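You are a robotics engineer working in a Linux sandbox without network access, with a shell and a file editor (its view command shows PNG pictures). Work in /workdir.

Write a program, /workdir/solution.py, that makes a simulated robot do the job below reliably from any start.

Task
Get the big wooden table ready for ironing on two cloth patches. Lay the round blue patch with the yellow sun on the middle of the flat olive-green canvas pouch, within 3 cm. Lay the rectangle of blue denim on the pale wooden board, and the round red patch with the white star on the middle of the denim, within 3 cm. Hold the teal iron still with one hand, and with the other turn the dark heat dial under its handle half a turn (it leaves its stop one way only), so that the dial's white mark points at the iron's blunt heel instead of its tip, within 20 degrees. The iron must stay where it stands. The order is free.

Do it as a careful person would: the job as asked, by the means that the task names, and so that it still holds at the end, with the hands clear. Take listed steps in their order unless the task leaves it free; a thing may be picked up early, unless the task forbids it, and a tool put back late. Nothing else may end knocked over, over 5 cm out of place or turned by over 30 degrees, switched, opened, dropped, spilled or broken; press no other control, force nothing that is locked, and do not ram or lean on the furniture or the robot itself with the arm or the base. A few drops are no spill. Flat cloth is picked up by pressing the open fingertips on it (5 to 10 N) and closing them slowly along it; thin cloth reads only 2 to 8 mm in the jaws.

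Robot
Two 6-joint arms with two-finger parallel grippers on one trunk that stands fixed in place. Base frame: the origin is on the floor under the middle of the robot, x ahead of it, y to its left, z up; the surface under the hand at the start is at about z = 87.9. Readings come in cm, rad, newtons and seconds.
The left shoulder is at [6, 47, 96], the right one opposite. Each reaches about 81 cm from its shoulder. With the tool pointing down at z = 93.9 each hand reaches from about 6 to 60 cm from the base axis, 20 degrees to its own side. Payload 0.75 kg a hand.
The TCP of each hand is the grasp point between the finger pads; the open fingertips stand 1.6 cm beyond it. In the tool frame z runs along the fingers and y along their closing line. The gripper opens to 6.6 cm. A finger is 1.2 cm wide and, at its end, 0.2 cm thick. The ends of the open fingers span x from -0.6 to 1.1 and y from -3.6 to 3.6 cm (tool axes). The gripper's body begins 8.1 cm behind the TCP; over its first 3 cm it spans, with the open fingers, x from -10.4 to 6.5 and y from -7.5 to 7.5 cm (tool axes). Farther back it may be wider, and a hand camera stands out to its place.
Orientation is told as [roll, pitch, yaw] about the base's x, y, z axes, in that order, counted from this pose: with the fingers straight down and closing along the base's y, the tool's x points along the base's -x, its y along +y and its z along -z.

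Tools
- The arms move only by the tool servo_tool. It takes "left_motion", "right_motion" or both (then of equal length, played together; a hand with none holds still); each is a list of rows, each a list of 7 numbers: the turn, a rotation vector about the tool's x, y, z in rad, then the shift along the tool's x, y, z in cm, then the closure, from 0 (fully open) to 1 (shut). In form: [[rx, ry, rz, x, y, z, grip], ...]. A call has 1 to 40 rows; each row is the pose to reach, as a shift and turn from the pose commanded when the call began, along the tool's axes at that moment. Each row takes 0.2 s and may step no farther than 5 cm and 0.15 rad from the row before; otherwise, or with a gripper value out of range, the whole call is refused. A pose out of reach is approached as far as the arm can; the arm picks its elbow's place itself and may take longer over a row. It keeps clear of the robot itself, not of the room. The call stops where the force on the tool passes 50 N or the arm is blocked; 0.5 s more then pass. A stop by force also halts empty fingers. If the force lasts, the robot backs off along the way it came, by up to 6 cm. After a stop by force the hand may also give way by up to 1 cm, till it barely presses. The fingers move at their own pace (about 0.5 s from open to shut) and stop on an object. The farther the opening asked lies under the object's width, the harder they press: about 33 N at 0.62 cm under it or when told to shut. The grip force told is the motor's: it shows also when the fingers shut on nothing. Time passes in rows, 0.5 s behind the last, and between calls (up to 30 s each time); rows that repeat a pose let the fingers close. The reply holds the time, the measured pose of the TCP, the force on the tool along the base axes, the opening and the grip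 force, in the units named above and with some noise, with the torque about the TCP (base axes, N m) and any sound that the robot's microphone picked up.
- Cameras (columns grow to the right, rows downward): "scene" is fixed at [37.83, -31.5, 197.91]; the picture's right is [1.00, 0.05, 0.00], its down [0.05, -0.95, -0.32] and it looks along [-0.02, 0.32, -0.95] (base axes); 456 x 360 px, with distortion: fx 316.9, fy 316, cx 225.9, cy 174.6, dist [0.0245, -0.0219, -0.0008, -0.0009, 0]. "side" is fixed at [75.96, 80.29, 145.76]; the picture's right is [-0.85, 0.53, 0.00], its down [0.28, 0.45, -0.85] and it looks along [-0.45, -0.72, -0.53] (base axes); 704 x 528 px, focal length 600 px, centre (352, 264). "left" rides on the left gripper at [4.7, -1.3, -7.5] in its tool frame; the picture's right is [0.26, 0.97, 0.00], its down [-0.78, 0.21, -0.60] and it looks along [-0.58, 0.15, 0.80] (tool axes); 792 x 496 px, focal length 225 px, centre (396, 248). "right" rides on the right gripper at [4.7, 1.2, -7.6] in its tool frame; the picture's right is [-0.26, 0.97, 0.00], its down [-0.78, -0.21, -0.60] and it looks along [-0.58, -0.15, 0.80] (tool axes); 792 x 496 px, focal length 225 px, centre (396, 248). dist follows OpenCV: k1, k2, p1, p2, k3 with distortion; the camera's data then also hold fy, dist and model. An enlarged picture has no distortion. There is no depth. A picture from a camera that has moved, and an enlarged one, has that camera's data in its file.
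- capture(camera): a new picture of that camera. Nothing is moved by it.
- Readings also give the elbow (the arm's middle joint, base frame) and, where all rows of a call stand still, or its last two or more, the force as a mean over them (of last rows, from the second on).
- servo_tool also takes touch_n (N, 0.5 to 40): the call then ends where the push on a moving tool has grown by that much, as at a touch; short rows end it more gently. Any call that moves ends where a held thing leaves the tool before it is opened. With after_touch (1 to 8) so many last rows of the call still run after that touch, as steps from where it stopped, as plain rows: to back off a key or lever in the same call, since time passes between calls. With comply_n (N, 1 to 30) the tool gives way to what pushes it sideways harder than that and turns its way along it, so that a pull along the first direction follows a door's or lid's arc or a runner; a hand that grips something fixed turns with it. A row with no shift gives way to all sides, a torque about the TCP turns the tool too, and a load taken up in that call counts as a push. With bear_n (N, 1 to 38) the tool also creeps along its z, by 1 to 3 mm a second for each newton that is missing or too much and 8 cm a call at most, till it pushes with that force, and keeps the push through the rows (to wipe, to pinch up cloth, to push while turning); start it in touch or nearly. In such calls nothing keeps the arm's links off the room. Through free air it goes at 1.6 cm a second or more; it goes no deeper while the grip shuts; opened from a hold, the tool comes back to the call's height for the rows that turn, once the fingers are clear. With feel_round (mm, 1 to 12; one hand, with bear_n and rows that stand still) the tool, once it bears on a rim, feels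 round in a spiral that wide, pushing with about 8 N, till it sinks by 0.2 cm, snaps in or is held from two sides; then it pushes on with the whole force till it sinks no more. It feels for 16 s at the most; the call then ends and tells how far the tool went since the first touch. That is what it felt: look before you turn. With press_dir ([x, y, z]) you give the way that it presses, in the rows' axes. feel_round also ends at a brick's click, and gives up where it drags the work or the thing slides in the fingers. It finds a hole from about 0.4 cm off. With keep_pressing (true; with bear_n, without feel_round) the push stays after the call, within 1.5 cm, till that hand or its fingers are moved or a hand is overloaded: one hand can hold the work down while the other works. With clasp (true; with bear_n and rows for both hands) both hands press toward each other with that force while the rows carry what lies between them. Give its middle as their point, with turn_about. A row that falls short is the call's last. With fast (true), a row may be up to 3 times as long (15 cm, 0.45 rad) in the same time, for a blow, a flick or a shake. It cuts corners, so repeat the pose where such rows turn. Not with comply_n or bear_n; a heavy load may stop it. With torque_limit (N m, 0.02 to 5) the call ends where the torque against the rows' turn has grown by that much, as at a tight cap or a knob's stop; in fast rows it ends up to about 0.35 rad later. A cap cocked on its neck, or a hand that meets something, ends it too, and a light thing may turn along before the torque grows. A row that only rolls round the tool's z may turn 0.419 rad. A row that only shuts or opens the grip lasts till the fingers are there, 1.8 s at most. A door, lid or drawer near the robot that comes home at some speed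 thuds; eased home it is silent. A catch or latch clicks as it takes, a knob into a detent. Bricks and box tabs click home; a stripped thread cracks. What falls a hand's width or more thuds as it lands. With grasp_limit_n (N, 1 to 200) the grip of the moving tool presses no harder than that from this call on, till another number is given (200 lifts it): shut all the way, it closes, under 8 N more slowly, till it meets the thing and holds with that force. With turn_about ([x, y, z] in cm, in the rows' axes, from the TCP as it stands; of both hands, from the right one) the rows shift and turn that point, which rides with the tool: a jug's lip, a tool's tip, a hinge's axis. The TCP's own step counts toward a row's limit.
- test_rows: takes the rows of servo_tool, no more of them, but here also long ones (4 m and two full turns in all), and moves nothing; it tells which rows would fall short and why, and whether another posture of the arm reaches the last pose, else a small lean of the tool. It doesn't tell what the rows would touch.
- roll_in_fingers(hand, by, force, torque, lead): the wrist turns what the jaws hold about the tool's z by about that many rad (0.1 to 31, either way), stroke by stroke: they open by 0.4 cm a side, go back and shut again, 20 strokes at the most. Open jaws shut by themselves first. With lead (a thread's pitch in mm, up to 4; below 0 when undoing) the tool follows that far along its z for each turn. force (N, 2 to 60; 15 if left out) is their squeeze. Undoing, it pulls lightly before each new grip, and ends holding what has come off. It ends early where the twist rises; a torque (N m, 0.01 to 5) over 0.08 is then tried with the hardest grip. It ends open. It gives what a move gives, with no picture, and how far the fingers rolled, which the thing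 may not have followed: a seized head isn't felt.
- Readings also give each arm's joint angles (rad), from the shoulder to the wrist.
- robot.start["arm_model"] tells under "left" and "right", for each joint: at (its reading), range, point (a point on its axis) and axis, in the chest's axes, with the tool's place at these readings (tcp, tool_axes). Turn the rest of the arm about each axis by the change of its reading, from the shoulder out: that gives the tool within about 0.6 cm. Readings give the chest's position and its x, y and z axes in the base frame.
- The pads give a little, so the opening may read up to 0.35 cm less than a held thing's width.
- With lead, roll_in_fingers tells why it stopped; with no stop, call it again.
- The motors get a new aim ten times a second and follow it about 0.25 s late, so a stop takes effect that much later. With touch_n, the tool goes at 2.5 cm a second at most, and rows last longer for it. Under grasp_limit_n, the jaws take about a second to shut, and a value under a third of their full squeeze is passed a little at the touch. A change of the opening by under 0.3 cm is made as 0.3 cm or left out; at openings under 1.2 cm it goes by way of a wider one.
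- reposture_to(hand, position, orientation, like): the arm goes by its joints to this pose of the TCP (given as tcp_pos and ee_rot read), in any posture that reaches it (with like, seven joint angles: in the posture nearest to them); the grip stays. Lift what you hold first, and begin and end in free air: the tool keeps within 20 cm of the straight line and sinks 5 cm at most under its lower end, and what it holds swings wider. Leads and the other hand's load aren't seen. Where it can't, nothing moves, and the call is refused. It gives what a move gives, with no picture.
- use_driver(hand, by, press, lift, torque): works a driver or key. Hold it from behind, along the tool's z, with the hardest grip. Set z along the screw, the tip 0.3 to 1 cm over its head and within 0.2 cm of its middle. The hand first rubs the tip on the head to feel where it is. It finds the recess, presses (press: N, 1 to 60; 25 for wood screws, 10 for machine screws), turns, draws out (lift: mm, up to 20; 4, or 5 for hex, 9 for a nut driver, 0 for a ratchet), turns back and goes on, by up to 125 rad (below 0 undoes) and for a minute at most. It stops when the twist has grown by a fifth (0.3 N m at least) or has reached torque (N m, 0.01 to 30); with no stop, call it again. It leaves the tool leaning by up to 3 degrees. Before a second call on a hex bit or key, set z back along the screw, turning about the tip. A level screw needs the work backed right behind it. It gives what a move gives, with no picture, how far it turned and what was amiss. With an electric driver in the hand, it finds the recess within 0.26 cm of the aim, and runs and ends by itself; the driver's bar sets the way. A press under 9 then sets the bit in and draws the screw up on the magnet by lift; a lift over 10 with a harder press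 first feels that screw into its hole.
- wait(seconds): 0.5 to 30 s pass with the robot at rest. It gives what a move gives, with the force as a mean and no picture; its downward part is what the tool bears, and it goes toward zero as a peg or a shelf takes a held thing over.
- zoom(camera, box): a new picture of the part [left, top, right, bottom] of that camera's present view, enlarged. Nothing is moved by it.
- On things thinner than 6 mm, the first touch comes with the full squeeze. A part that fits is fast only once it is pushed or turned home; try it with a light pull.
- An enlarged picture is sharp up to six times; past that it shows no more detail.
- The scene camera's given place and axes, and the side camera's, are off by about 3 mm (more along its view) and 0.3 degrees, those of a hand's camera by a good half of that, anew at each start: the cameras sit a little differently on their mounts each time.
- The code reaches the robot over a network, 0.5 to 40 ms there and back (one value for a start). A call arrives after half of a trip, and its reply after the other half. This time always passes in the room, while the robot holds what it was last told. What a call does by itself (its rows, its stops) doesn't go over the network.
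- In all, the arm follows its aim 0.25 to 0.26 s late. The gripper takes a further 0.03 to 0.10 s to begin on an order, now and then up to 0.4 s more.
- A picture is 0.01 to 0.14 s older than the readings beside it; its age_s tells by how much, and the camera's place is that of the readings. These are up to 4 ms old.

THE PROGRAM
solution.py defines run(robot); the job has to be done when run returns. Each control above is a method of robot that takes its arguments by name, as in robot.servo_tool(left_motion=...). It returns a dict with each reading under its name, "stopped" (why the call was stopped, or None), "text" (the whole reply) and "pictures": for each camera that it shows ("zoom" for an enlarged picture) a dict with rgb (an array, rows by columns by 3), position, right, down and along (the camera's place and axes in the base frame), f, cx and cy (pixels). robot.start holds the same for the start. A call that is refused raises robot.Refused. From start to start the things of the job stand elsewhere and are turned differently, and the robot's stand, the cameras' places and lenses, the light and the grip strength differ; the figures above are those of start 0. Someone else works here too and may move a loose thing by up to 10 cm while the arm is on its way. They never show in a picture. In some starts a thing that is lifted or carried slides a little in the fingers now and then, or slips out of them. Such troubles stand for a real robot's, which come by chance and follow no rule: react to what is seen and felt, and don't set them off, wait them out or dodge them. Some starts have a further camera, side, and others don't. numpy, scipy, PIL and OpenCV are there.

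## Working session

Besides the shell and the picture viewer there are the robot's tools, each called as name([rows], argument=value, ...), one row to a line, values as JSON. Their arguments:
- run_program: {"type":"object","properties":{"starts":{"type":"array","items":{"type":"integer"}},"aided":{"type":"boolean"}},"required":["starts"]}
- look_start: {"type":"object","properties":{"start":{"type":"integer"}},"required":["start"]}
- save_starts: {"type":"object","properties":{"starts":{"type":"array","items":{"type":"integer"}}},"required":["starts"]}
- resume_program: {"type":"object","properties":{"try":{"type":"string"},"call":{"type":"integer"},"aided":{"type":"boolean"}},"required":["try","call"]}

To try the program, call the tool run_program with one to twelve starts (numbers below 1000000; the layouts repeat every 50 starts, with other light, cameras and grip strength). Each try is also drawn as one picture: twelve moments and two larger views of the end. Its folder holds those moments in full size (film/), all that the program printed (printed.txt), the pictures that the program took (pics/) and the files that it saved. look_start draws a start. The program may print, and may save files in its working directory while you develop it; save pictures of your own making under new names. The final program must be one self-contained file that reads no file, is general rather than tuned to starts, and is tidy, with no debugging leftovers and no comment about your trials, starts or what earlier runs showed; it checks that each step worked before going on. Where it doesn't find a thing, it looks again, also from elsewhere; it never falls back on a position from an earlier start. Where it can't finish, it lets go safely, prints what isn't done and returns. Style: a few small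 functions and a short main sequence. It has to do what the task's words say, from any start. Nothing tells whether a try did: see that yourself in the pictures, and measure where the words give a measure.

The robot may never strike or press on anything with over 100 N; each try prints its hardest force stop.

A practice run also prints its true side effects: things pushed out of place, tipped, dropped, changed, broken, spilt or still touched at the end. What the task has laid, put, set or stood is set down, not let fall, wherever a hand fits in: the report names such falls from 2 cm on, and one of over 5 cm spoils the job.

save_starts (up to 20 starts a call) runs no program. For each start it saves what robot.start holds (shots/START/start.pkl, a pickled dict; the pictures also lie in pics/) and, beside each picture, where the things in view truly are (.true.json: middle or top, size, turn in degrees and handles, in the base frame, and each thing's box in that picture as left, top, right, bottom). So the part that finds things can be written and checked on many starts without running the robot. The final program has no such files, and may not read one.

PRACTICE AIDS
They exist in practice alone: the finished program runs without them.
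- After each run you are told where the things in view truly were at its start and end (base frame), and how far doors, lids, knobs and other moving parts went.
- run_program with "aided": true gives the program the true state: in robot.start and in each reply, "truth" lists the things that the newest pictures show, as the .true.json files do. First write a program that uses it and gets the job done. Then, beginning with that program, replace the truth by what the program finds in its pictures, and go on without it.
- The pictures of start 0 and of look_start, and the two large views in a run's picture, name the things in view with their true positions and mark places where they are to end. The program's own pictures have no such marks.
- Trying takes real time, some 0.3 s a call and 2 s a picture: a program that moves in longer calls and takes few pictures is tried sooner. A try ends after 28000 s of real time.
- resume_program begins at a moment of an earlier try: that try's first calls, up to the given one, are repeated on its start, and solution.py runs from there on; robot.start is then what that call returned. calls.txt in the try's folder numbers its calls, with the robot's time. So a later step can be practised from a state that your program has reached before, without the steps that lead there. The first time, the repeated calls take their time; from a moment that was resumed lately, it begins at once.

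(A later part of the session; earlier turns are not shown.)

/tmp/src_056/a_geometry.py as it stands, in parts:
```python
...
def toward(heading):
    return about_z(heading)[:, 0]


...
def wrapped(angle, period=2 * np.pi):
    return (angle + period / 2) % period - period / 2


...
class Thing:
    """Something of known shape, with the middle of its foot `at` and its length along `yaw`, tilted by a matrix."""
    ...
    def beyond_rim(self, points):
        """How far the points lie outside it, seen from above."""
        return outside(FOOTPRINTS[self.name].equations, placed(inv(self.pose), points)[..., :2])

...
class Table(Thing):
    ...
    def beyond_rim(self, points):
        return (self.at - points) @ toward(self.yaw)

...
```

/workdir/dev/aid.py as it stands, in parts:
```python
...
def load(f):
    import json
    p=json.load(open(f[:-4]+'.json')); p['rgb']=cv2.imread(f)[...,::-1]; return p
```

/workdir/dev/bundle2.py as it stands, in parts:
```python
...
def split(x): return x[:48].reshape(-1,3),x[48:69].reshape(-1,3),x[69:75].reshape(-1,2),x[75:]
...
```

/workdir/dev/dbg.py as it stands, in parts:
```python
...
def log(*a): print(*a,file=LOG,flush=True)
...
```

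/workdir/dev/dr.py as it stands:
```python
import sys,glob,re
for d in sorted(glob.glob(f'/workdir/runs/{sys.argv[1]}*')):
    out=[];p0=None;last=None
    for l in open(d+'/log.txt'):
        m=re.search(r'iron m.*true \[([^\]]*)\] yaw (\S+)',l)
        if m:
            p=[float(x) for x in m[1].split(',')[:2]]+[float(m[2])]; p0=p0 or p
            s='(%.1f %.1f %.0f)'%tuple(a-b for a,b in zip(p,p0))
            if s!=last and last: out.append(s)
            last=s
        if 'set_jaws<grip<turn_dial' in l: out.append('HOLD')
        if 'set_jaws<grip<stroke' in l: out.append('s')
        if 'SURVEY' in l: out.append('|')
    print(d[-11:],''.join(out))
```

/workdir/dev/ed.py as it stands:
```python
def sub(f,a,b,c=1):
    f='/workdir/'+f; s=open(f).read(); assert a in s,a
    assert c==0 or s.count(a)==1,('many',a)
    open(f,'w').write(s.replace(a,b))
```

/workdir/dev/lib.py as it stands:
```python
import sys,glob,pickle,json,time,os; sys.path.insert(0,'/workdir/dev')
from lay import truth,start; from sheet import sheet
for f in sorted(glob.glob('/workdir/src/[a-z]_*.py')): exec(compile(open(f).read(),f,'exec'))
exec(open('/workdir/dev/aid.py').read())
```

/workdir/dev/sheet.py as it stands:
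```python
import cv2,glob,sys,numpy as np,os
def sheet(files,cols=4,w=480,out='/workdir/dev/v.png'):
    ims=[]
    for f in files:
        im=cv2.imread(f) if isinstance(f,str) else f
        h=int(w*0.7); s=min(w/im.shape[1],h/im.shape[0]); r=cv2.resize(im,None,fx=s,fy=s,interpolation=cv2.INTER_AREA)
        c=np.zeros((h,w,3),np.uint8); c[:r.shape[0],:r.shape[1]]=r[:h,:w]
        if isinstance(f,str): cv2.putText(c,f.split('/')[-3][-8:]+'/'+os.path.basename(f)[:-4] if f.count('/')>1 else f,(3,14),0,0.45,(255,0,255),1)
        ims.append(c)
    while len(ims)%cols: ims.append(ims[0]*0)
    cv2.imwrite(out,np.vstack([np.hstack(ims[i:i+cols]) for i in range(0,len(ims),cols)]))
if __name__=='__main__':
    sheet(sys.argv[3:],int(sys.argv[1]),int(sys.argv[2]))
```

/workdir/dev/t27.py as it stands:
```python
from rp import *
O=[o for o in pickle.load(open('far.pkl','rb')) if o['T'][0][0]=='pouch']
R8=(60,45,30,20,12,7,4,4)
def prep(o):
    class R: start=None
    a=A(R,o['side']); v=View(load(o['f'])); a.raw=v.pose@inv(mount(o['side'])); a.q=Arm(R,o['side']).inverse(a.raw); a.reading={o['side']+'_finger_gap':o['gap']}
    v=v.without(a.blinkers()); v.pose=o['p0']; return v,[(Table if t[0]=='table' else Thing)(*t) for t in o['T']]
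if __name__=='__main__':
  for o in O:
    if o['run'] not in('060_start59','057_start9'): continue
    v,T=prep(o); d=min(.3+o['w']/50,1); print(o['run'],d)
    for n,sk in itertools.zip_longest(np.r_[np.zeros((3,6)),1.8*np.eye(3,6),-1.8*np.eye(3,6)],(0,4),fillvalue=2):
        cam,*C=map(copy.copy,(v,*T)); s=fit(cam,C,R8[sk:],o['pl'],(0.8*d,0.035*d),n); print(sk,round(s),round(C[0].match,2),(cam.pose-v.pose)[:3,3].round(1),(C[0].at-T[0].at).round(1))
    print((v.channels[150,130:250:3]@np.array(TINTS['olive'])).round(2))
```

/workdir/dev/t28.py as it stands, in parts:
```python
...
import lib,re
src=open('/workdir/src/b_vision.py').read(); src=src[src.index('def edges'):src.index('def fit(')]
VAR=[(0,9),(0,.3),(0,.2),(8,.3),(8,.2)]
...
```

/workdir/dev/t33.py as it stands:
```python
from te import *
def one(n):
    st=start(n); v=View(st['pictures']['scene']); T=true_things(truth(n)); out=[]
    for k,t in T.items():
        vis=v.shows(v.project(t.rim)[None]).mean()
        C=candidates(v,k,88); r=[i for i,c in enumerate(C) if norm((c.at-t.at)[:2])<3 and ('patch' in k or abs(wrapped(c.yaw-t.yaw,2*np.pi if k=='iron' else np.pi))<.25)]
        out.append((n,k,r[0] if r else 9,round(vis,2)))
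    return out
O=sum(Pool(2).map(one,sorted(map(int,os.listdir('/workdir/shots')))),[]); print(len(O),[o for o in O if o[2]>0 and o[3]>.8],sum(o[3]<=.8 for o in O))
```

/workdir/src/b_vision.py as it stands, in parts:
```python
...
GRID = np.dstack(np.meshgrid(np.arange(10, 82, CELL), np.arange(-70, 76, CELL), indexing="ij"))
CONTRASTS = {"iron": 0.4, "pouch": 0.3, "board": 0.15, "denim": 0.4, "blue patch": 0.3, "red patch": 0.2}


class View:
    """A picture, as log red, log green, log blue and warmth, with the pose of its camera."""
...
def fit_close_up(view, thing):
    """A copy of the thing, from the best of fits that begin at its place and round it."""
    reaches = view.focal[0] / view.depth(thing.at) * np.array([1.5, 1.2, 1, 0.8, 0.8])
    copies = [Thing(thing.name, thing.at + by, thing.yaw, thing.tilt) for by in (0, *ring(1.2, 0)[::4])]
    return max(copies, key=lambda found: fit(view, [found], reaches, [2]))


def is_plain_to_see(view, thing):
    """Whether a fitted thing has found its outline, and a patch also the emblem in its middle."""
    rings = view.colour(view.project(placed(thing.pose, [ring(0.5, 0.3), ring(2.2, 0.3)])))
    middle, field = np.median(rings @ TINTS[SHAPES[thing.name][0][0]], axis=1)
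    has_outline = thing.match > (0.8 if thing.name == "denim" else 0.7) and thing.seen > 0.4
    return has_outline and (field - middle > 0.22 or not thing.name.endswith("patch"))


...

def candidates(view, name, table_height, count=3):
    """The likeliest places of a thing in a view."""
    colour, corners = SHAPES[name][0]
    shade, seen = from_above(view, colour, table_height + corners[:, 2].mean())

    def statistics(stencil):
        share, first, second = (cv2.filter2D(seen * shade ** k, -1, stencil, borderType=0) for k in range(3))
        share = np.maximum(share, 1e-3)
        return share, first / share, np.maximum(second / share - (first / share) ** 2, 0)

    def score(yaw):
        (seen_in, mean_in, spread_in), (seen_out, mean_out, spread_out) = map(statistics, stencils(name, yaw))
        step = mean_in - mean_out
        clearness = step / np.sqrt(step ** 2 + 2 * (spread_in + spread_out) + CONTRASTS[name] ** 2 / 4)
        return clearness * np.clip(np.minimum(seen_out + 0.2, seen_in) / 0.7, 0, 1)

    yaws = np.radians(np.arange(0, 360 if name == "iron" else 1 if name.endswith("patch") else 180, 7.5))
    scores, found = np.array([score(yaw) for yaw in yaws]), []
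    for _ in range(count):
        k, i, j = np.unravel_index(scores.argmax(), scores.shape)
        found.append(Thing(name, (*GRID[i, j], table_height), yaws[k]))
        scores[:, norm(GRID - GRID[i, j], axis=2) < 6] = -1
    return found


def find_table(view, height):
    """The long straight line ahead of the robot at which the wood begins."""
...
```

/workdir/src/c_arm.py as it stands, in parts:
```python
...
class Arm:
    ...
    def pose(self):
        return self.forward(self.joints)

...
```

View /workdir/dev/v.png

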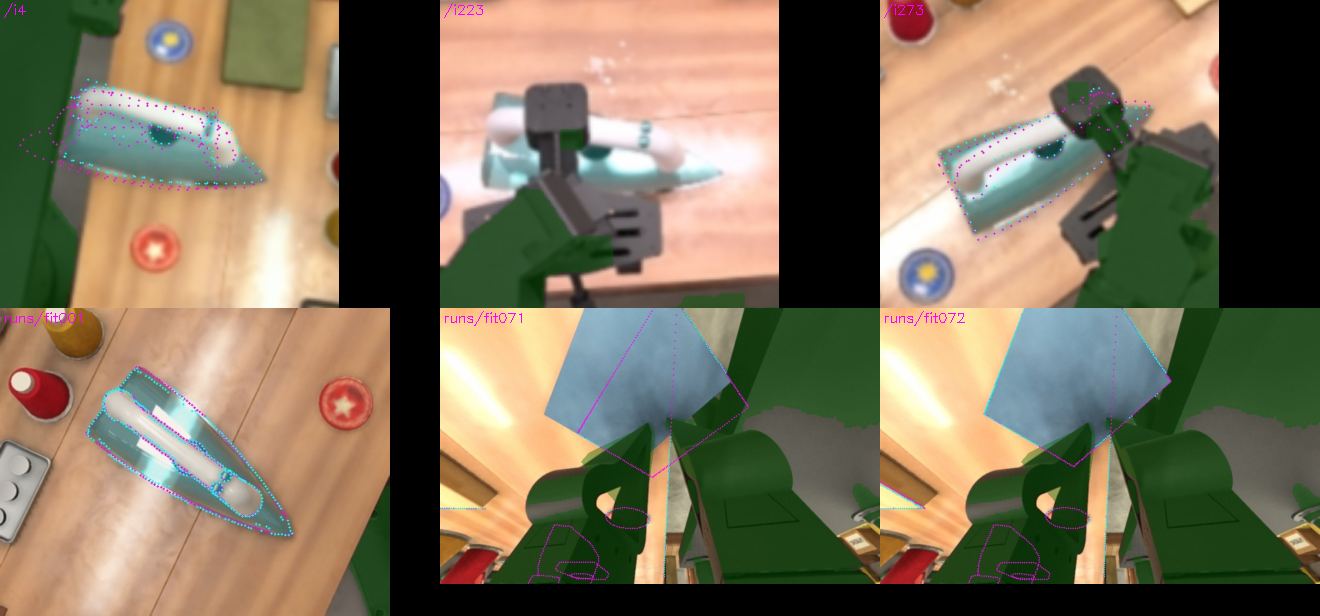

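```bash
cd /workdir/dev; cat > t35.py <<'EOF'
from te import *
def one(d):
    fs=sorted(glob.glob(d+'/pics/*zoom*.png'),key=lambda f:int(os.path.basename(f).split('_')[0]))[:6]
    L=[re.match(r'  fit (\d+) \| (.*) m(\S+) s(\S+) at \[(.*?)\] (\S+)',l) for l in open(d+'/log.txt') if l.startswith('  fit')][:6]; out=[]
    for f,m in zip(fs,L):
        v=View(load(f)); at=np.array(m[5].split(),float); yaw=np.radians(float(m[6])); n=m[2]
        if float(m[3])<.7: continue
        G=[]
        if n=='iron': G=[('iron',at+k*toward(yaw),yaw+np.pi) for k in(0,3,7)]+[('iron',at+4*toward(yaw),yaw),('iron',at+3*toward(yaw+1.57),yaw),('pouch',at+4*toward(yaw),yaw),('board',at+2*toward(yaw),yaw)]
        if n=='board': G=[('pouch',at+3*toward(yaw)+toward(yaw+1.57),yaw),('iron',at,yaw)]
        if n=='pouch': G=[('board',at+3*toward(yaw)+toward(yaw+1.57),yaw),('pouch',at+2.5*toward(yaw)+2.5*toward(yaw+1.57),yaw+1.57),('pouch',at+5*toward(yaw),yaw)]
        for i,g in enumerate(G):
            t=fit_close_up(v,Thing(*g))
            if t.name!=n or norm(t.at-at)>.8 or abs(wrapped(t.yaw-yaw))>.1: out.append((f'{t.name} on {n} {i}',t.match))
    return out
O=sum(Pool(2).map(one,[d for p in('059','060','061') for d in glob.glob(f'/workdir/runs/{p}_start*')]),[])
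for k in sorted({o[0] for o in O}): print(k,len([o for o in O if o[0]==k]),np.percentile([o[1] for o in O if o[0]==k],[50,90,100]))
EOF
OMP_NUM_THREADS=1 python3 t35.py
```

```text
board on iron 6 36 [0.43 0.52 0.62]
board on pouch 0 36 [0.49 0.54 0.68]
iron on board 1 36 [0.28 0.35 0.4 ]
iron on iron 0 36 [0.31 0.38 0.46]
iron on iron 1 36 [0.43 0.55 0.57]
iron on iron 2 36 [0.51 0.56 0.57]
iron on iron 3 7 [0.51 0.59 0.59]
iron on iron 4 6 [0.3  0.37 0.39]
pouch on board 0 36 [0.47 0.51 0.53]
pouch on iron 5 36 [0.49 0.58 0.62]
pouch on pouch 1 36 [0.42 0.47 0.49]
pouch on pouch 2 30 [0.52 0.6  0.6 ]
```

```bash
cd /workdir; python3 - <<'EOF'
import sys; sys.path.insert(0,'dev')
from ed import sub
sub('src/b_vision.py','''"red patch": 0.2}
''','''"red patch": 0.2}
LEAST_MATCHES = {"iron": 0.65, "pouch": 0.7, "board": 0.75, "denim": 0.8, "blue patch": 0.7, "red patch": 0.7}
''')
sub('src/b_vision.py','''thing.match > (0.8 if thing.name == "denim" else 0.7) and''','''thing.match > LEAST_MATCHES[thing.name] and''')
sub('src/b_vision.py','''        scores[:, norm(GRID - GRID[i, j], axis=2) < 6] = -1
''','''        alike = (np.cos(yaws - yaws[k]) > 0) | (name != "iron")  # the iron may stand there the other way round
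        scores[alike[:, None, None] & (norm(GRID - GRID[i, j], axis=2) < 6)] = -1
''')
sub('src/b_vision.py','count=3):','count=4):')
EOF
cd dev; OMP_NUM_THREADS=1 python3 t33.py; cat > t36.py <<'EOF'
from t27 import *
O=[o for o in pickle.load(open('far.pkl','rb')) if o['T'][0][0]=='table']; E=[]
for o in O:
    v,T=prep(o); v.pose=o['p']; t=find_table(v,88); E.append((t.beyond_rim(v.pose[:3,3])-T[0].beyond_rim(v.pose[:3,3]),np.degrees(t.yaw-T[0].yaw),t.match,t.seen))
print(len(E),np.percentile(E,[0,50,100],axis=0))
EOF
python3 t36.py; cd ..; dev/mk m6
```

```text
540 [(0, 'pouch', 1, np.float64(1.0)), (4, 'iron', 1, np.float64(1.0)), (13, 'red patch', 1, np.float64(0.97)), (18, 'pouch', 1, np.float64(1.0)), (204, 'iron', 1, np.float64(0.98)), (205, 'pouch', 1, np.float64(1.0)), (219, 'pouch', 1, np.float64(0.83)), (223, 'iron', 9, np.float64(0.97)), (268, 'iron', 1, np.float64(1.0)), (269, 'pouch', 1, np.float64(1.0)), (273, 'iron', 2, np.float64(0.93)), (274, 'blue patch', 1, np.float64(1.0)), (274, 'pouch', 1, np.float64(0.92))] 25
26 [[ -9.88 -16.55   0.05   0.35]
 [ -0.04  -0.08   0.95   0.56]
 [  0.15   0.53   1.     0.64]]
1349 solution.py
```

run_program(starts=[114,214,200,202,204,207,215,216,219,224,227,228], aided=true)

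```text
start 114: the program ran to its end; ended at 568 s after 288 calls; force stops 0; side effects: none; picture: runs/065_start114/film.png
truly, at the start (base frame, cm): iron-on patch middle [35.1, 35.3, 87.7], turned 109.0 degrees; stiff canvas pouch middle [39.4, 49.6, 88.6], turned -113.0 degrees; stiffened denim cuff middle [27.0, -27.1, 87.7], turned -179.0 degrees; sanded sign board middle [44.9, -17.9, 88.6], turned -95.0 degrees; sew-on patch middle [29.2, -11.4, 87.7], turned -72.0 degrees; iron middle [38.0, 11.5, 95.2], turned -62.0 degrees; iron heat dial middle [38.7, 10.2, 95.5], turned to 0.0 degrees (shut 0.0, open 270.0); thread cone middle [58.3, -48.2, 93.3], turned -145.0 degrees; yarn core middle [56.9, -41.1, 90.1], turned -95.0 degrees; yarn core middle [57.4, -35.1, 90.1], turned -95.0 degrees; yarn core middle [58.0, -29.1, 90.1], turned -95.0 degrees; thread cone middle [63.0, 16.6, 93.3], turned 109.0 degrees; thread cone middle [62.2, 7.6, 93.3], turned 22.0 degrees
truly, at the end (base frame, cm): iron-on patch middle [39.8, 50.2, 89.7], turned 163.0 degrees; stiff canvas pouch middle [39.4, 49.6, 88.6], turned -113.0 degrees; stiffened denim cuff middle [44.8, -18.3, 89.7], turned -127.0 degrees; sanded sign board middle [44.9, -17.9, 88.6], turned -95.0 degrees; sew-on patch middle [44.9, -18.1, 90.0], turned -91.0 degrees; iron middle [37.7, 11.3, 95.2], turned -63.0 degrees; iron heat dial middle [38.4, 10.0, 95.5], turned to 179.8 degrees (shut 0.0, open 270.0)
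truly, parts that move: iron heat dial turns from 0 (shut) to 270 (open) degrees: 0 at the start, 0 to 179.8 on the way, 179.8 at the end; yarn winder crank turns from 0 (shut) to 360 (open) degrees: 0 at the start, 0 to 0 on the way, 0 at the end; yarn winder spindle turns from 0 (shut) to 360 (open) degrees: 0 at the start, 0 to 0 on the way, 0 at the end; arbor press ram slides from 0 (shut) to 61 (open) mm: -0 at the start, -0 to -0 on the way, -0 at the end
The table is ready for ironing.

start 214: the program ran to its end; ended at 560 s after 291 calls; force stops 0; side effects: none; picture: runs/065_start214/film.png
truly, at the start (base frame, cm): iron-on patch middle [35.1, 35.3, 87.7], turned 109.0 degrees; stiff canvas pouch middle [39.4, 49.6, 88.6], turned -113.0 degrees; stiffened denim cuff middle [27.0, -27.1, 87.7], turned -179.0 degrees; sanded sign board middle [44.9, -17.9, 88.6], turned -95.0 degrees; sew-on patch middle [29.2, -11.4, 87.7], turned -72.0 degrees; iron middle [38.0, 11.5, 95.2], turned -62.0 degrees; iron heat dial middle [38.7, 10.2, 95.5], turned to 0.0 degrees (shut 0.0, open 270.0); thread cone middle [58.3, -48.2, 93.3], turned -145.0 degrees; yarn core middle [56.9, -41.1, 90.1], turned -95.0 degrees; yarn core middle [57.4, -35.1, 90.1], turned -95.0 degrees; yarn core middle [58.0, -29.1, 90.1], turned -95.0 degrees; thread cone middle [63.0, 16.6, 93.3], turned 109.0 degrees; thread cone middle [62.2, 7.6, 93.3], turned 22.0 degrees; wound bobbin middle [62.9, 26.0, 88.5], turned -95.0 degrees
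truly, at the end (base frame, cm): iron-on patch middle [39.8, 50.3, 89.7], turned 164.0 degrees; stiff canvas pouch middle [39.4, 49.6, 88.6], turned -113.0 degrees; stiffened denim cuff middle [45.1, -18.5, 89.7], turned -128.0 degrees; sanded sign board middle [44.9, -17.9, 88.6], turned -95.0 degrees; sew-on patch middle [45.7, -18.3, 90.0], turned -95.0 degrees; iron middle [37.8, 11.4, 95.2], turned -63.0 degrees; iron heat dial middle [38.5, 10.0, 95.5], turned to 179.8 degrees (shut 0.0, open 270.0)
truly, parts that move: iron heat dial turns from 0 (shut) to 270 (open) degrees: 0 at the start, 0 to 182.8 on the way, 179.8 at the end; yarn winder crank turns from 0 (shut) to 360 (open) degrees: 0 at the start, 0 to 0 on the way, 0 at the end; yarn winder spindle turns from 0 (shut) to 360 (open) degrees: 0 at the start, 0 to 0 on the way, 0 at the end; arbor press ram slides from 0 (shut) to 61 (open) mm: -0 at the start, -0 to -0 on the way, -0 at the end
The table is ready for ironing.

start 200: the program ran to its end; ended at 646 s after 342 calls; force stops 0; side effects: none; picture: runs/065_start200/film.png
truly, at the start (base frame, cm): iron-on patch middle [38.1, 28.9, 88.1], turned -131.0 degrees; stiff canvas pouch middle [48.2, 42.4, 88.9], turned -15.0 degrees; stiffened denim cuff middle [27.9, -36.7, 88.1], turned 171.0 degrees; sanded sign board middle [45.9, -24.2, 88.9], turned -96.0 degrees; sew-on patch middle [33.8, -7.6, 88.1], turned 72.0 degrees; iron middle [44.6, 13.6, 95.5], turned 172.0 degrees; iron heat dial middle [43.1, 13.8, 95.8], turned to 0.0 degrees (shut 0.0, open 270.0); yarn core middle [57.6, -47.5, 90.4], turned -96.0 degrees; thread cone middle [58.9, -54.7, 93.7], turned -146.0 degrees; yarn core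 middle [58.2, -41.5, 90.4], turned -96.0 degrees; yarn core middle [58.8, -35.6, 90.4], turned -96.0 degrees; thread cone middle [64.5, 10.1, 93.7], turned 108.0 degrees
truly, at the end (base frame, cm): iron-on patch middle [48.3, 42.9, 90.1], turned -90.0 degrees; stiff canvas pouch middle [48.2, 42.4, 88.9], turned -15.0 degrees; stiffened denim cuff middle [46.8, -24.1, 90.1], turned 180.0 degrees; sanded sign board middle [45.9, -24.2, 88.9], turned -96.0 degrees; sew-on patch middle [46.7, -24.3, 90.4], turned 30.0 degrees; iron middle [45.0, 14.1, 95.5], turned 173.0 degrees; iron heat dial middle [43.5, 14.2, 95.8], turned to 180.0 degrees (shut 0.0, open 270.0); thread cone middle [58.9, -54.7, 93.7], turned -146.0 degrees
truly, parts that move: iron heat dial turns from 0 (shut) to 270 (open) degrees: 0 at the start, 0 to 180 on the way, 180 at the end; yarn winder crank turns from 0 (shut) to 360 (open) degrees: 0 at the start, 0 to 0 on the way, 0 at the end; yarn winder spindle turns from 0 (shut) to 360 (open) degrees: 0 at the start, 0 to 0 on the way, 0 at the end
Setback: the blue patch is not where it was.
The table is ready for ironing.

start 202: the program ran to its end; ended at 562 s after 289 calls; force stops 0; side effects: none; picture: runs/065_start202/film.png
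truly, at the start (base frame, cm): iron-on patch middle [41.6, 31.9, 88.1], turned -103.0 degrees; stiff canvas pouch middle [55.0, 37.0, 89.0], turned 83.0 degrees; stiffened denim cuff middle [41.0, -28.5, 88.1], turned -21.0 degrees; sanded sign board middle [54.2, -22.7, 89.0], turned -90.0 degrees; sew-on patch middle [36.0, -6.6, 88.1], turned -68.0 degrees; iron middle [43.4, 16.9, 95.5], turned 177.0 degrees; iron heat dial middle [41.9, 16.9, 95.9], turned to 0.0 degrees (shut 0.0, open 270.0)
truly, at the end (base frame, cm): iron-on patch middle [55.5, 37.0, 90.1], turned -93.0 degrees; stiff canvas pouch middle [55.0, 37.0, 89.0], turned 83.0 degrees; stiffened denim cuff middle [54.6, -23.2, 90.1], turned 3.0 degrees; sanded sign board middle [54.2, -22.7, 89.0], turned -90.0 degrees; sew-on patch middle [55.0, -23.4, 90.4], turned -106.0 degrees; iron middle [44.0, 16.8, 95.5], turned 177.0 degrees; iron heat dial middle [42.5, 16.9, 95.9], turned to 179.8 degrees (shut 0.0, open 270.0)
truly, parts that move: iron heat dial turns from 0 (shut) to 270 (open) degrees: 0 at the start, 0 to 179.8 on the way, 179.8 at the end; yarn winder crank turns from 0 (shut) to 360 (open) degrees: 0 at the start, 0 to 0 on the way, 0 at the end; yarn winder spindle turns from 0 (shut) to 360 (open) degrees: 0 at the start, 0 to 0 on the way, 0 at the end
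The table is ready for ironing.

start 204: the program ran to its end; ended at 630 s after 332 calls; force stops 0; side effects: none; picture: runs/065_start204/film.png
truly, at the start (base frame, cm): iron-on patch middle [32.1, 26.5, 88.3], turned -29.0 degrees; stiff canvas pouch middle [46.0, 29.7, 89.1], turned -88.0 degrees; stiffened denim cuff middle [30.7, -35.9, 88.3], turned -142.0 degrees; sanded sign board middle [46.3, -25.1, 89.1], turned -89.0 degrees; sew-on patch middle [35.0, -4.7, 88.3], turned 177.0 degrees; iron middle [35.1, 9.3, 95.7], turned 172.0 degrees; iron heat dial middle [33.6, 9.5, 96.0], turned to 0.0 degrees (shut 0.0, open 270.0); yarn core middle [60.8, -46.7, 90.6], turned -89.0 degrees; yarn core middle [60.6, -40.8, 90.6], turned -89.0 degrees; thread cone middle [62.9, -53.7, 93.9], turned -139.0 degrees; yarn core middle [60.5, -34.8, 90.6], turned -89.0 degrees; thread cone middle [60.5, 11.3, 93.9], turned 115.0 degrees; thread cone middle [60.7, 2.3, 93.9], turned 28.0 degrees
truly, at the end (base frame, cm): iron-on patch middle [45.9, 29.5, 90.3], turned -44.0 degrees; stiff canvas pouch middle [46.0, 29.7, 89.1], turned -88.0 degrees; stiffened denim cuff middle [46.0, -25.5, 90.3], turned -122.0 degrees; sanded sign board middle [46.3, -25.1, 89.1], turned -89.0 degrees; sew-on patch middle [46.1, -25.2, 90.6], turned 123.0 degrees; iron middle [35.2, 9.3, 95.7], turned 172.0 degrees; iron heat dial middle [33.7, 9.5, 96.0], turned to 179.9 degrees (shut 0.0, open 270.0); leather label middle [54.4, 58.1, 88.3], turned -89.0 degrees; badge blank with artwork middle [54.0, 79.6, 88.9], turned -89.0 degrees
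truly, parts that move: iron heat dial turns from 0 (shut) to 270 (open) degrees: 0 at the start, 0 to 179.9 on the way, 179.9 at the end; yarn winder crank turns from 0 (shut) to 360 (open) degrees: 0 at the start, 0 to 0 on the way, 0 at the end
Setback: the blue patch is not where it was.
The table is ready for ironing.

start 207: the program ran to its end; ended at 848 s after 461 calls; force stops 0; side effects: sanded board was pushed out of place; picture: runs/065_start207/film.png
truly, at the start (base frame, cm): iron-on patch middle [38.2, 34.4, 88.4], turned 110.0 degrees; stiff canvas pouch middle [55.4, 36.1, 89.3], turned -94.0 degrees; stiffened denim cuff middle [34.4, -29.4, 88.4], turned -85.0 degrees; sanded sign board middle [51.0, -21.8, 89.3], turned -94.0 degrees; sew-on patch middle [38.0, -10.3, 88.4], turned -78.0 degrees; iron middle [44.7, 13.5, 95.9], turned -15.0 degrees; iron heat dial middle [46.1, 13.1, 96.2], turned to 0.0 degrees (shut 0.0, open 270.0); thread cone middle [64.8, -51.9, 94.0], turned -145.0 degrees; yarn core middle [63.4, -44.7, 90.8], turned -94.0 degrees; yarn core middle [63.8, -38.8, 90.8], turned -94.0 degrees; yarn core middle [64.3, -32.8, 90.8], turned -94.0 degrees
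truly, at the end (base frame, cm): iron-on patch middle [55.5, 36.2, 90.4], turned 117.0 degrees; stiff canvas pouch middle [55.4, 36.1, 89.3], turned -94.0 degrees; stiffened denim cuff middle [52.4, -12.1, 90.4], turned -57.0 degrees; sanded sign board middle [52.8, -9.3, 89.3], turned -96.0 degrees; sew-on patch middle [52.5, -12.7, 90.7], turned -129.0 degrees; iron middle [44.8, 13.4, 95.9], turned -14.0 degrees; iron heat dial middle [46.3, 13.1, 96.2], turned to 179.7 degrees (shut 0.0, open 270.0)
truly, parts that move: iron heat dial turns from 0 (shut) to 270 (open) degrees: 0 at the start, 0 to 179.7 on the way, 179.7 at the end; yarn winder crank turns from 0 (shut) to 360 (open) degrees: 0 at the start, 0 to 0 on the way, 0 at the end; yarn winder spindle turns from 0 (shut) to 360 (open) degrees: 0 at the start, 0 to 0 on the way, 0 at the end; arbor press ram slides from 0 (shut) to 61 (open) mm: -0 at the start, -0 to -0 on the way, -0 at the end
Not done: denim.

start 215: the program ran to its end; ended at 594 s after 332 calls; force stops 0; side effects: none; picture: runs/065_start215/film.png
truly, at the start (base frame, cm): iron-on patch middle [47.9, 21.3, 88.0], turned 139.0 degrees; stiff canvas pouch middle [61.9, 31.5, 88.9], turned -91.0 degrees; stiffened denim cuff middle [41.6, -32.0, 88.0], turned -77.0 degrees; sanded sign board middle [57.9, -37.4, 88.9], turned -95.0 degrees; sew-on patch middle [41.6, -15.5, 88.0], turned -71.0 degrees; iron middle [53.8, 1.8, 95.4], turned 159.0 degrees; iron heat dial middle [52.4, 2.3, 95.8], turned to 0.0 degrees (shut 0.0, open 270.0)
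truly, at the end (base frame, cm): iron-on patch middle [61.6, 31.7, 90.0], turned 147.0 degrees; stiff canvas pouch middle [61.9, 31.5, 88.9], turned -91.0 degrees; stiffened denim cuff middle [57.9, -38.2, 90.0], turned -63.0 degrees; sanded sign board middle [58.4, -37.3, 88.9], turned -94.0 degrees; sew-on patch middle [57.9, -38.7, 90.3], turned -131.0 degrees; iron middle [53.8, 1.9, 95.4], turned 161.0 degrees; iron heat dial middle [52.4, 2.4, 95.8], turned to 179.8 degrees (shut 0.0, open 270.0)
truly, parts that move: iron heat dial turns from 0 (shut) to 270 (open) degrees: 0 at the start, 0 to 179.8 on the way, 179.8 at the end; yarn winder crank turns from 0 (shut) to 360 (open) degrees: 0 at the start, 0 to 0 on the way, 0 at the end; bobbin winder power switch turns from 0 (shut) to 90 (open) degrees: 0 at the start, 0 to 0 on the way, 0 at the end
The table is ready for ironing.

start 216: the program ran to its end; ended at 544 s after 280 calls; force stops 0; side effects: none; picture: runs/065_start216/film.png
truly, at the start (base frame, cm): iron-on patch middle [36.3, 37.1, 89.1], turned -103.0 degrees; stiff canvas pouch middle [58.9, 36.6, 89.9], turned 90.0 degrees; stiffened denim cuff middle [38.6, -25.9, 89.1], turned -133.0 degrees; sanded sign board middle [58.5, -24.3, 89.9], turned -90.0 degrees; sew-on patch middle [44.5, -15.4, 89.1], turned -90.0 degrees; iron middle [44.3, -1.1, 96.5], turned -165.0 degrees; iron heat dial middle [42.8, -1.6, 96.8], turned to 0.0 degrees (shut 0.0, open 270.0)
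truly, at the end (base frame, cm): iron-on patch middle [58.8, 36.5, 91.1], turned -103.0 degrees; stiff canvas pouch middle [58.9, 36.6, 89.9], turned 90.0 degrees; stiffened denim cuff middle [57.8, -24.8, 91.1], turned -128.0 degrees; sanded sign board middle [58.5, -24.3, 89.9], turned -90.0 degrees; sew-on patch middle [57.7, -25.0, 91.4], turned -118.0 degrees; iron middle [44.0, -1.5, 96.5], turned -164.0 degrees; iron heat dial middle [42.6, -1.9, 96.8], turned to 180.1 degrees (shut 0.0, open 270.0)
truly, parts that move: iron heat dial turns from 0 (shut) to 270 (open) degrees: 0 at the start, 0 to 180.2 on the way, 180.1 at the end; yarn winder crank turns from 0 (shut) to 360 (open) degrees: 0 at the start, 0 to 0 on the way, 0 at the end
The table is ready for ironing.

start 219: the program ran to its end; ended at 859 s after 481 calls; force stops 0; side effects: none; picture: runs/065_start219/film.png
truly, at the start (base frame, cm): iron-on patch middle [38.9, 47.8, 87.7], turned -143.0 degrees; stiff canvas pouch middle [47.4, 35.2, 88.6], turned -174.0 degrees; stiffened denim cuff middle [36.7, -26.7, 87.7], turned -16.0 degrees; sanded sign board middle [51.1, -21.7, 88.6], turned -91.0 degrees; sew-on patch middle [34.1, -12.3, 87.7], turned 93.0 degrees; iron middle [43.8, 6.5, 95.1], turned -40.0 degrees; iron heat dial middle [44.9, 5.6, 95.5], turned to 0.0 degrees (shut 0.0, open 270.0); yarn core middle [64.9, -43.9, 90.1], turned -91.0 degrees; thread cone middle [66.8, -50.9, 93.3], turned -141.0 degrees; yarn core middle [65.0, -37.9, 90.1], turned -91.0 degrees
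truly, at the end (base frame, cm): iron-on patch middle [47.5, 35.5, 89.7], turned -150.0 degrees; stiff canvas pouch middle [47.4, 35.2, 88.6], turned -174.0 degrees; stiffened denim cuff middle [51.6, -21.5, 89.7], turned 2.0 degrees; sanded sign board middle [51.1, -21.7, 88.6], turned -91.0 degrees; sew-on patch middle [51.5, -21.5, 90.0], turned 60.0 degrees; iron middle [43.8, 6.6, 95.1], turned -41.0 degrees; iron heat dial middle [44.9, 5.6, 95.5], turned to 180.2 degrees (shut 0.0, open 270.0)
truly, parts that move: iron heat dial turns from 0 (shut) to 270 (open) degrees: 0 at the start, 0 to 180.6 on the way, 180.2 at the end; bobbin winder power switch turns from 0 (shut) to 90 (open) degrees: 0 at the start, 0 to 0 on the way, 0 at the end; yarn winder crank turns from 0 (shut) to 360 (open) degrees: 0 at the start, 0 to 0 on the way, 0 at the end; yarn winder spindle turns from 0 (shut) to 360 (open) degrees: 0 at the start, 0 to 0 on the way, 0 at the end
Setback: the red patch is not where it was.
The table is ready for ironing.

start 224: the program ran to its end; ended at 592 s after 306 calls; force stops 0; side effects: none; picture: runs/065_start224/film.png
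truly, at the start (base frame, cm): iron-on patch middle [37.6, 26.3, 87.7], turned 64.0 degrees; stiff canvas pouch middle [57.3, 35.6, 88.5], turned -74.0 degrees; stiffened denim cuff middle [40.3, -38.6, 87.7], turned -121.0 degrees; sanded sign board middle [61.4, -25.7, 88.5], turned -88.0 degrees; sew-on patch middle [44.5, -15.4, 87.7], turned -171.0 degrees; iron middle [58.7, 4.8, 95.1], turned 90.0 degrees; iron heat dial middle [58.7, 6.3, 95.4], turned to 0.0 degrees (shut 0.0, open 270.0)
truly, at the end (base frame, cm): iron-on patch middle [57.9, 35.6, 89.7], turned 79.0 degrees; stiff canvas pouch middle [57.3, 35.6, 88.5], turned -74.0 degrees; stiffened denim cuff middle [61.7, -26.0, 89.7], turned -91.0 degrees; sanded sign board middle [61.4, -25.7, 88.5], turned -88.0 degrees; sew-on patch middle [61.7, -26.1, 90.0], turned 155.0 degrees; iron middle [60.2, 4.4, 95.1], turned 74.0 degrees; iron heat dial middle [60.6, 5.9, 95.4], turned to 180.1 degrees (shut 0.0, open 270.0)
truly, parts that move: iron heat dial turns from 0 (shut) to 270 (open) degrees: 0 at the start, 0 to 180.4 on the way, 180.1 at the end; yarn winder crank turns from 0 (shut) to 360 (open) degrees: 0 at the start, 0 to 0 on the way, 0 at the end
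The table is ready for ironing.

start 227: the program ran to its end; ended at 634 s after 351 calls; force stops 0; side effects: none; picture: runs/065_start227/film.png
truly, at the start (base frame, cm): iron-on patch middle [29.9, 29.0, 88.1], turned 58.0 degrees; stiff canvas pouch middle [45.0, 38.3, 89.0], turned 110.0 degrees; stiffened denim cuff middle [39.8, -39.6, 88.1], turned -89.0 degrees; sanded sign board middle [54.6, -40.0, 89.0], turned -84.0 degrees; sew-on patch middle [49.5, -20.0, 88.1], turned -88.0 degrees; iron middle [43.3, 4.1, 95.5], turned 33.0 degrees; iron heat dial middle [44.5, 5.0, 95.9], turned to 0.0 degrees (shut 0.0, open 270.0); leather label middle [55.4, 47.8, 88.1], turned -83.0 degrees; leather label middle [54.4, 56.2, 88.1], turned -84.0 degrees; leather label middle [56.4, 39.3, 88.1], turned -82.0 degrees; leather label middle [61.9, 48.5, 88.1], turned -84.0 degrees; leather label middle [60.9, 57.0, 88.1], turned -81.0 degrees; leather label middle [62.8, 40.1, 88.1], turned -80.0 degrees
truly, at the end (base frame, cm): iron-on patch middle [45.3, 38.6, 90.1], turned 60.0 degrees; stiff canvas pouch middle [45.0, 38.3, 89.0], turned 110.0 degrees; stiffened denim cuff middle [54.3, -40.7, 90.1], turned -66.0 degrees; sanded sign board middle [54.6, -40.0, 89.0], turned -84.0 degrees; sew-on patch middle [54.1, -40.6, 90.4], turned -148.0 degrees; iron middle [43.2, 4.2, 95.5], turned 32.0 degrees; iron heat dial middle [44.4, 5.0, 95.9], turned to 179.7 degrees (shut 0.0, open 270.0); badge blank with artwork middle [52.0, 78.2, 88.7], turned -83.0 degrees; leather label middle [54.4, 56.2, 88.1], turned -84.0 degrees; badge blank with artwork middle [51.3, 85.0, 88.7], turned -83.0 degrees
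truly, parts that move: iron heat dial turns from 0 (shut) to 270 (open) degrees: 0 at the start, 0 to 201.4 on the way, 179.7 at the end
The table is ready for ironing.

start 228: the program ran to its end; ended at 557 s after 291 calls; force stops 0; side effects: none; picture: runs/065_start228/film.png
truly, at the start (base frame, cm): iron-on patch middle [43.4, 31.4, 88.0], turned -26.0 degrees; stiff canvas pouch middle [55.9, 33.8, 88.8], turned -97.0 degrees; stiffened denim cuff middle [31.8, -31.4, 88.0], turned -17.0 degrees; sanded sign board middle [47.8, -28.2, 88.8], turned 92.0 degrees; sew-on patch middle [33.6, -13.1, 88.0], turned 93.0 degrees; iron middle [44.4, 12.8, 95.4], turned 0.0 degrees; iron heat dial middle [45.9, 12.8, 95.7], turned to 0.0 degrees (shut 0.0, open 270.0)
truly, at the end (base frame, cm): iron-on patch middle [56.2, 34.4, 90.0], turned -16.0 degrees; stiff canvas pouch middle [55.9, 33.8, 88.8], turned -97.0 degrees; stiffened denim cuff middle [48.1, -28.0, 90.0], turned 0.0 degrees; sanded sign board middle [47.8, -28.2, 88.8], turned 92.0 degrees; sew-on patch middle [48.3, -28.5, 90.3], turned 57.0 degrees; iron middle [44.4, 12.9, 95.4], turned 0.0 degrees; iron heat dial middle [45.9, 12.9, 95.7], turned to 180.0 degrees (shut 0.0, open 270.0)
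truly, parts that move: iron heat dial turns from 0 (shut) to 270 (open) degrees: 0 at the start, 0 to 181.5 on the way, 180 at the end; yarn winder crank turns from 0 (shut) to 360 (open) degrees: 0 at the start, 0 to 0 on the way, 0 at the end; yarn winder spindle turns from 0 (shut) to 360 (open) degrees: 0 at the start, 0 to 0 on the way, 0 at the end
The table is ready for ironing.
```

```bash
cd /workdir; ls runs | tail -40 | cut -c1-3 | uniq -c; dev/sm 065 | awk '/^==/{p=($2~/207|219|224|215/)} p' | cut -c1-110; python3 dev/dr.py 065 | grep -E "224|227" | cut -c1-400; grep -E "fit .*\| (board|denim)" runs/065_start207/log.txt | cut -c1-130 | tail -22
```

```text
      4 059
     12 060
     12 061
     12 065
== 065_start207
6 17.2 18.3 19.4 0 ? 
140 17.2 18.3 19.4 184  
189 0.3 18.3 19.4 184  PUT blu [0.1 0.1] [2.5 3.6 1. ] 1.21
236 0.3 0.6 17.6 184  PUT den [-0.3 -0.6] [4.3 6.9 4. ] 1.2
275 SETBACK the denim is not where it was
304 0.3 4.9 0.3 184  PUT red [ 0.3 -0.1] [1.9 3.6 0.7] 1.2
326 0.3 3.9 0.6 184  
350 0.3 3.7 0.9 184  
376 0.3 3.4 0.3 184  
402 0.3 3.3 0.2 184  
426 0.3 3.0 0.3 184  
454 0.3 2.8 0.6 184  
== 065_start215
6 17.2 17.2 16.6 0 ? 
149 17.2 17.2 16.6 180  
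203 0.3 17.2 16.6 180  PUT blu [-0.2  0.3] [1.9 3.6 0.7] 1.21
256 0.3 1.0 27.9 180  PUT den [-0.5 -0.9] [4.3 6.9 4. ] 1.22
325 0.3 1.0 0.4 180  PUT red [ 0.4 -0.4] [2.6 3.6 1.1] 1.2
== 065_start219
6 15.1 15.2 14.6 0 ? 
210 15.1 15.2 14.6 180  
276 0.4 15.2 14.6 180  PUT blu [0.2 0.3] [3.1 3.6 1.3] 1.21
327 0.4 0.6 19.8 180  PUT den [0.5 0.2] [1.8 4.3 1.1] 1.2
366 SETBACK the red is not where it was
371 0.4 0.6 20.3 180  
474 0.4 0.6 0.1 180  PUT red [-0.1 -0. ] [1.4 3.6 0.4] 1.21
== 065_start224
7 21.6 24.6 23.4 0 ? 
144 21.6 24.5 23.4 182  
196 0.6 24.5 23.4 182  PUT blu [ 0.6 -0.2] [2.2 3.6 0.9] 1.2
246 0.7 0.5 20.1 182  PUT den [ 0.3 -0.3] [3.  5.5 2.4] 1.2
299 0.7 0.5 0.1 182  PUT red [ 0.  -0.1] [1.4 3.6 0.4] 1.2
65_start224 |HOLD(0.2 -0.1 2)s(0.2 0.0 1)s(0.7 -0.2 -2)s(0.7 0.0 -6)(0.8 0.0 -6)s(1.0 -0.1 -11)s(1.2 -0.1 -15)(1.3 -0.1 -15)s(1.4 -0.2 -15)s(1.5 -0.4 -16)||||
65_start227 |HOLD(-0.1 0.1 0)ss(-0.2 0.1 -1)ss(-0.2 0.2 -1)ss(-0.2 0.1 -1)s(-0.3 0.2 -1)ss(-0.2 0.1 -1)s(-0.1 0.1 -1)||||
  fit 48 | denim m1.00 s0.74 at [ 34.53 -29.34  88.  ] 5 true [34.4, -29.4, 88.4] yaw -85.0 tilt 0 
  fit 62 | board m0.99 s1.00 at [ 51.21 -21.75  88.  ] 85 true [51.0, -21.8, 89.3] yaw -94.0 tilt 0 
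  fit 63 | denim m1.00 s0.74 at [ 34.53 -29.34  88.  ] 5 true [34.4, -29.4, 88.4] yaw -85.0 tilt 0 
  fit 78 | board m0.99 s1.00 at [ 51.22 -21.75  88.  ] 85 true [51.1, -21.8, 89.3] yaw -94.0 tilt 0 
  fit 79 | denim m1.00 s1.00 at [ 50.97 -22.33  90.  ] 41 true [50.8, -22.4, 90.4] yaw -48.0 tilt 0 
  fit 95 | board m0.98 s0.99 at [ 51.21 -21.75  88.  ] 86 true [51.1, -21.8, 89.3] yaw -94.0 tilt 0 
  fit 96 | denim m0.00 s1.00 at [ 49.17 -21.29  90.  ] 41 true [50.9, -26.6, 90.4] yaw -50.0 tilt 0 
  fit 97 | denim m1.00 s1.00 at [ 51.06 -26.6   90.  ] 40 true [50.9, -26.6, 90.4] yaw -50.0 tilt 0 
  fit 110 | board m0.99 s0.97 at [ 51.21 -21.75  88.  ] 86 true [51.1, -21.8, 89.3] yaw -94.0 tilt 0 
  fit 111 | denim m1.00 s1.00 at [ 51.08 -26.6   90.  ] 40 true [50.9, -26.6, 90.4] yaw -50.0 tilt 0 
  fit 118 | board m0.98 s0.92 at [ 51.32 -19.68  88.  ] 85 true [51.2, -19.7, 89.3] yaw -95.0 tilt 0 
  fit 119 | denim m0.97 s0.76 at [ 51.04 -23.61  90.  ] 37 true [50.8, -23.6, 90.4] yaw -53.0 tilt 0 
  fit 126 | board m0.99 s0.93 at [ 51.72 -16.99  88.  ] 84 true [51.5, -17.0, 89.3] yaw -95.0 tilt 0 
  fit 127 | denim m0.99 s0.73 at [ 51.34 -20.71  90.  ] 36 true [51.1, -20.7, 90.4] yaw -54.0 tilt 0 
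  fit 134 | board m0.99 s0.98 at [ 51.71 -16.97  88.  ] 85 true [51.5, -17.0, 89.3] yaw -95.0 tilt 0 
  fit 135 | denim m1.00 s0.89 at [ 51.35 -20.39  90.  ] 35 true [51.1, -20.4, 90.4] yaw -54.0 tilt 0 
  fit 142 | board m1.00 s0.95 at [ 52.14 -14.45  88.  ] 84 true [51.9, -14.4, 89.3] yaw -96.0 tilt 0 
  fit 143 | denim m0.99 s0.85 at [ 51.7  -17.69  90.  ] 34 true [51.4, -17.7, 90.4] yaw -56.0 tilt 0 
  fit 150 | board m0.99 s0.96 at [ 52.59 -11.96  88.  ] 84 true [52.4, -12.0, 89.3] yaw -96.0 tilt 0 
  fit 151 | denim m1.00 s0.78 at [ 52.27 -14.92  90.  ] 34 true [52.0, -14.9, 90.4] yaw -56.0 tilt 0 
  fit 158 | board m1.00 s0.96 at [53.07 -9.32 88.  ] 84 true [52.8, -9.3, 89.3] yaw -96.0 tilt 0 
  fit 159 | denim m0.96 s0.76 at [ 52.7  -12.07  90.  ] 33 true [52.4, -12.1, 90.4] yaw -57.0 tilt 0 
```

```bash
cd /workdir; W=150 dev/lg 065_start224 16 24 | grep -v "^ look" | cut -c1-150 | head -9; grep -E "stroke" runs/065_start224/log.txt | grep -E "touch_down|grip|swing" | awk '{$2="";$5="";print}' | cut -c1-150 | sed -n 4,15p; grep MARK runs/065_start224/log.txt | awk '{printf "%s/%s/%s  ", $3,$5,$7}'; python3 dev/dr.py 060 | grep 74; ls runs/065_start224/film; python3 dev/sheet.py 2 660 runs/065_start224/film/03* runs/065_start224/film/04*
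```

```text
27 68.1 l set_jaws<turn_dial 1 [-0. 0. 0. 0.2] [21.81,64.26,115.4] gap 5.3 0.0 
28 77.1 l travel 40 [ -9.1 -29. 6.7 0.2] [48.96,50.86,110.45] gap 5.3 0.1 
29 84.2 l travel 33 [-34.2 -10.9 -24.4 0.2] [46.73,8.14,104.44] gap 5.3 0.0  err [ 0.2 -0.3 -1.1] [-4 33 -5 29 17 -7]
31 88.6 l glide 8 [-3.3 1.3 5.5 0.2] [50.57,6.39,99.47] gap 5.3 0.0  err [-0.1 -0.1 -0.1] [-1 1 4 8 0 -6]
33 91.1 l glide 5 [-0.7 -0. 3.9 0.2] [54.03,6.1,97.44] gap 5.3 0.0  err [ 0. -0. -0.] [ 0 2 -8 -18 2 16]
35 93.8 l glide 5 [0.4 0.1 3.5 0.2] [57.53,5.7,96.73] gap 5.3 0.0  err [ 0. -0. -0.] [ 0 0 -2 -5 -1 3]
55  l touch_down<stroke<turn_dial  [-2.1 -0.1 0.7 0.2] [57.58, 5.51, 96.1] F [-4.9, 4.4, 6.9] gap 5.33 0.0
56  l set_jaws<grip<stroke  [0. 0. 0. 1.] [57.67, 5.6, 96.08] F [-12.5, 16.6, 6.0] gap 4.06 19.4
57  l swing<stroke<turn_dial  [ 2.7 -0.2 -0.5 1. ] [58.11, 5.95, 95.95] F [13.3, -13.2, -5.8] gap 4.06 19.4
69  l touch_down<stroke<turn_dial  [-2.7 -0.2 0.8 0.2] [58.27, 5.37, 96.1] F [-4.5, 2.6, 7.1] gap 5.36 0.1
70  l set_jaws<grip<stroke  [-0. 0. 0. 1.] [58.33, 5.45, 96.09] F [1.2, -1.6, 7.2] gap 4.06 20.0
71  l swing<stroke<turn_dial  [ 2.2 -0.4 -1. 1. ] [58.39, 6.2, 95.98] F [12.8, -11.8, -4.1] gap 4.06 20.0
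82  l touch_down<stroke<turn_dial  [-2.6 -0.1 0.8 0.2] [58.54, 5.36, 96.04] F [-9.9, 11.1, 7.5] gap 5.36 0.4
83  l set_jaws<grip<stroke  [ 0. -0. -0. 1.] [58.69, 5.53, 96.07] F [-7.3, 11.7, 7.1] gap 4.06 20.6
84  l swing<stroke<turn_dial  [ 1.7 -0.4 -1. 1. ] [58.66, 6.35, 95.95] F [16.7, -12.3, -2.7] gap 4.06 19.8 heard=click
96  l touch_down<stroke<turn_dial  [-2.6 -0.1 0.8 0.2] [58.84, 5.41, 96.02] F [-9.7, 10.2, 7.1] gap 5.25 0.1
97  l set_jaws<grip<stroke  [ 0. -0. -0. 1.] [58.95, 5.53, 96.03] F [-3.1, 4.6, 6.5] gap 4.06 20.5
98  l swing<stroke<turn_dial  [ 1.9 -0.4 -1. 1. ] [59.06, 6.26, 95.92] F [15.1, -11.3, -2.2] gap 4.03 19.1
-2/0/0.0  0/-2/0.0  28/28/29.2  28/28/29.2  54/56/53.6  52/54/53.6  76/80/76.5  74/76/76.5  96/102/99.0  96/96/98.8  120/124/122.0  120/120/122.0  150/147/148.9  148/150/148.9  182/176/180.3  None/182/180.2  060_start74 |HOLD(0.0 0.0 1)s(0.1 0.0 1)s(0.1 -0.1 0)s(0.2 -0.1 0)sss|||||
00_0s.png
01_28s.png
02_77s.png
03_103s.png
04_128s.png
05_161s.png
06_215s.png
07_270s.png
08_331s.png
09_400s.png
10_508s.png
11_592s.png
```

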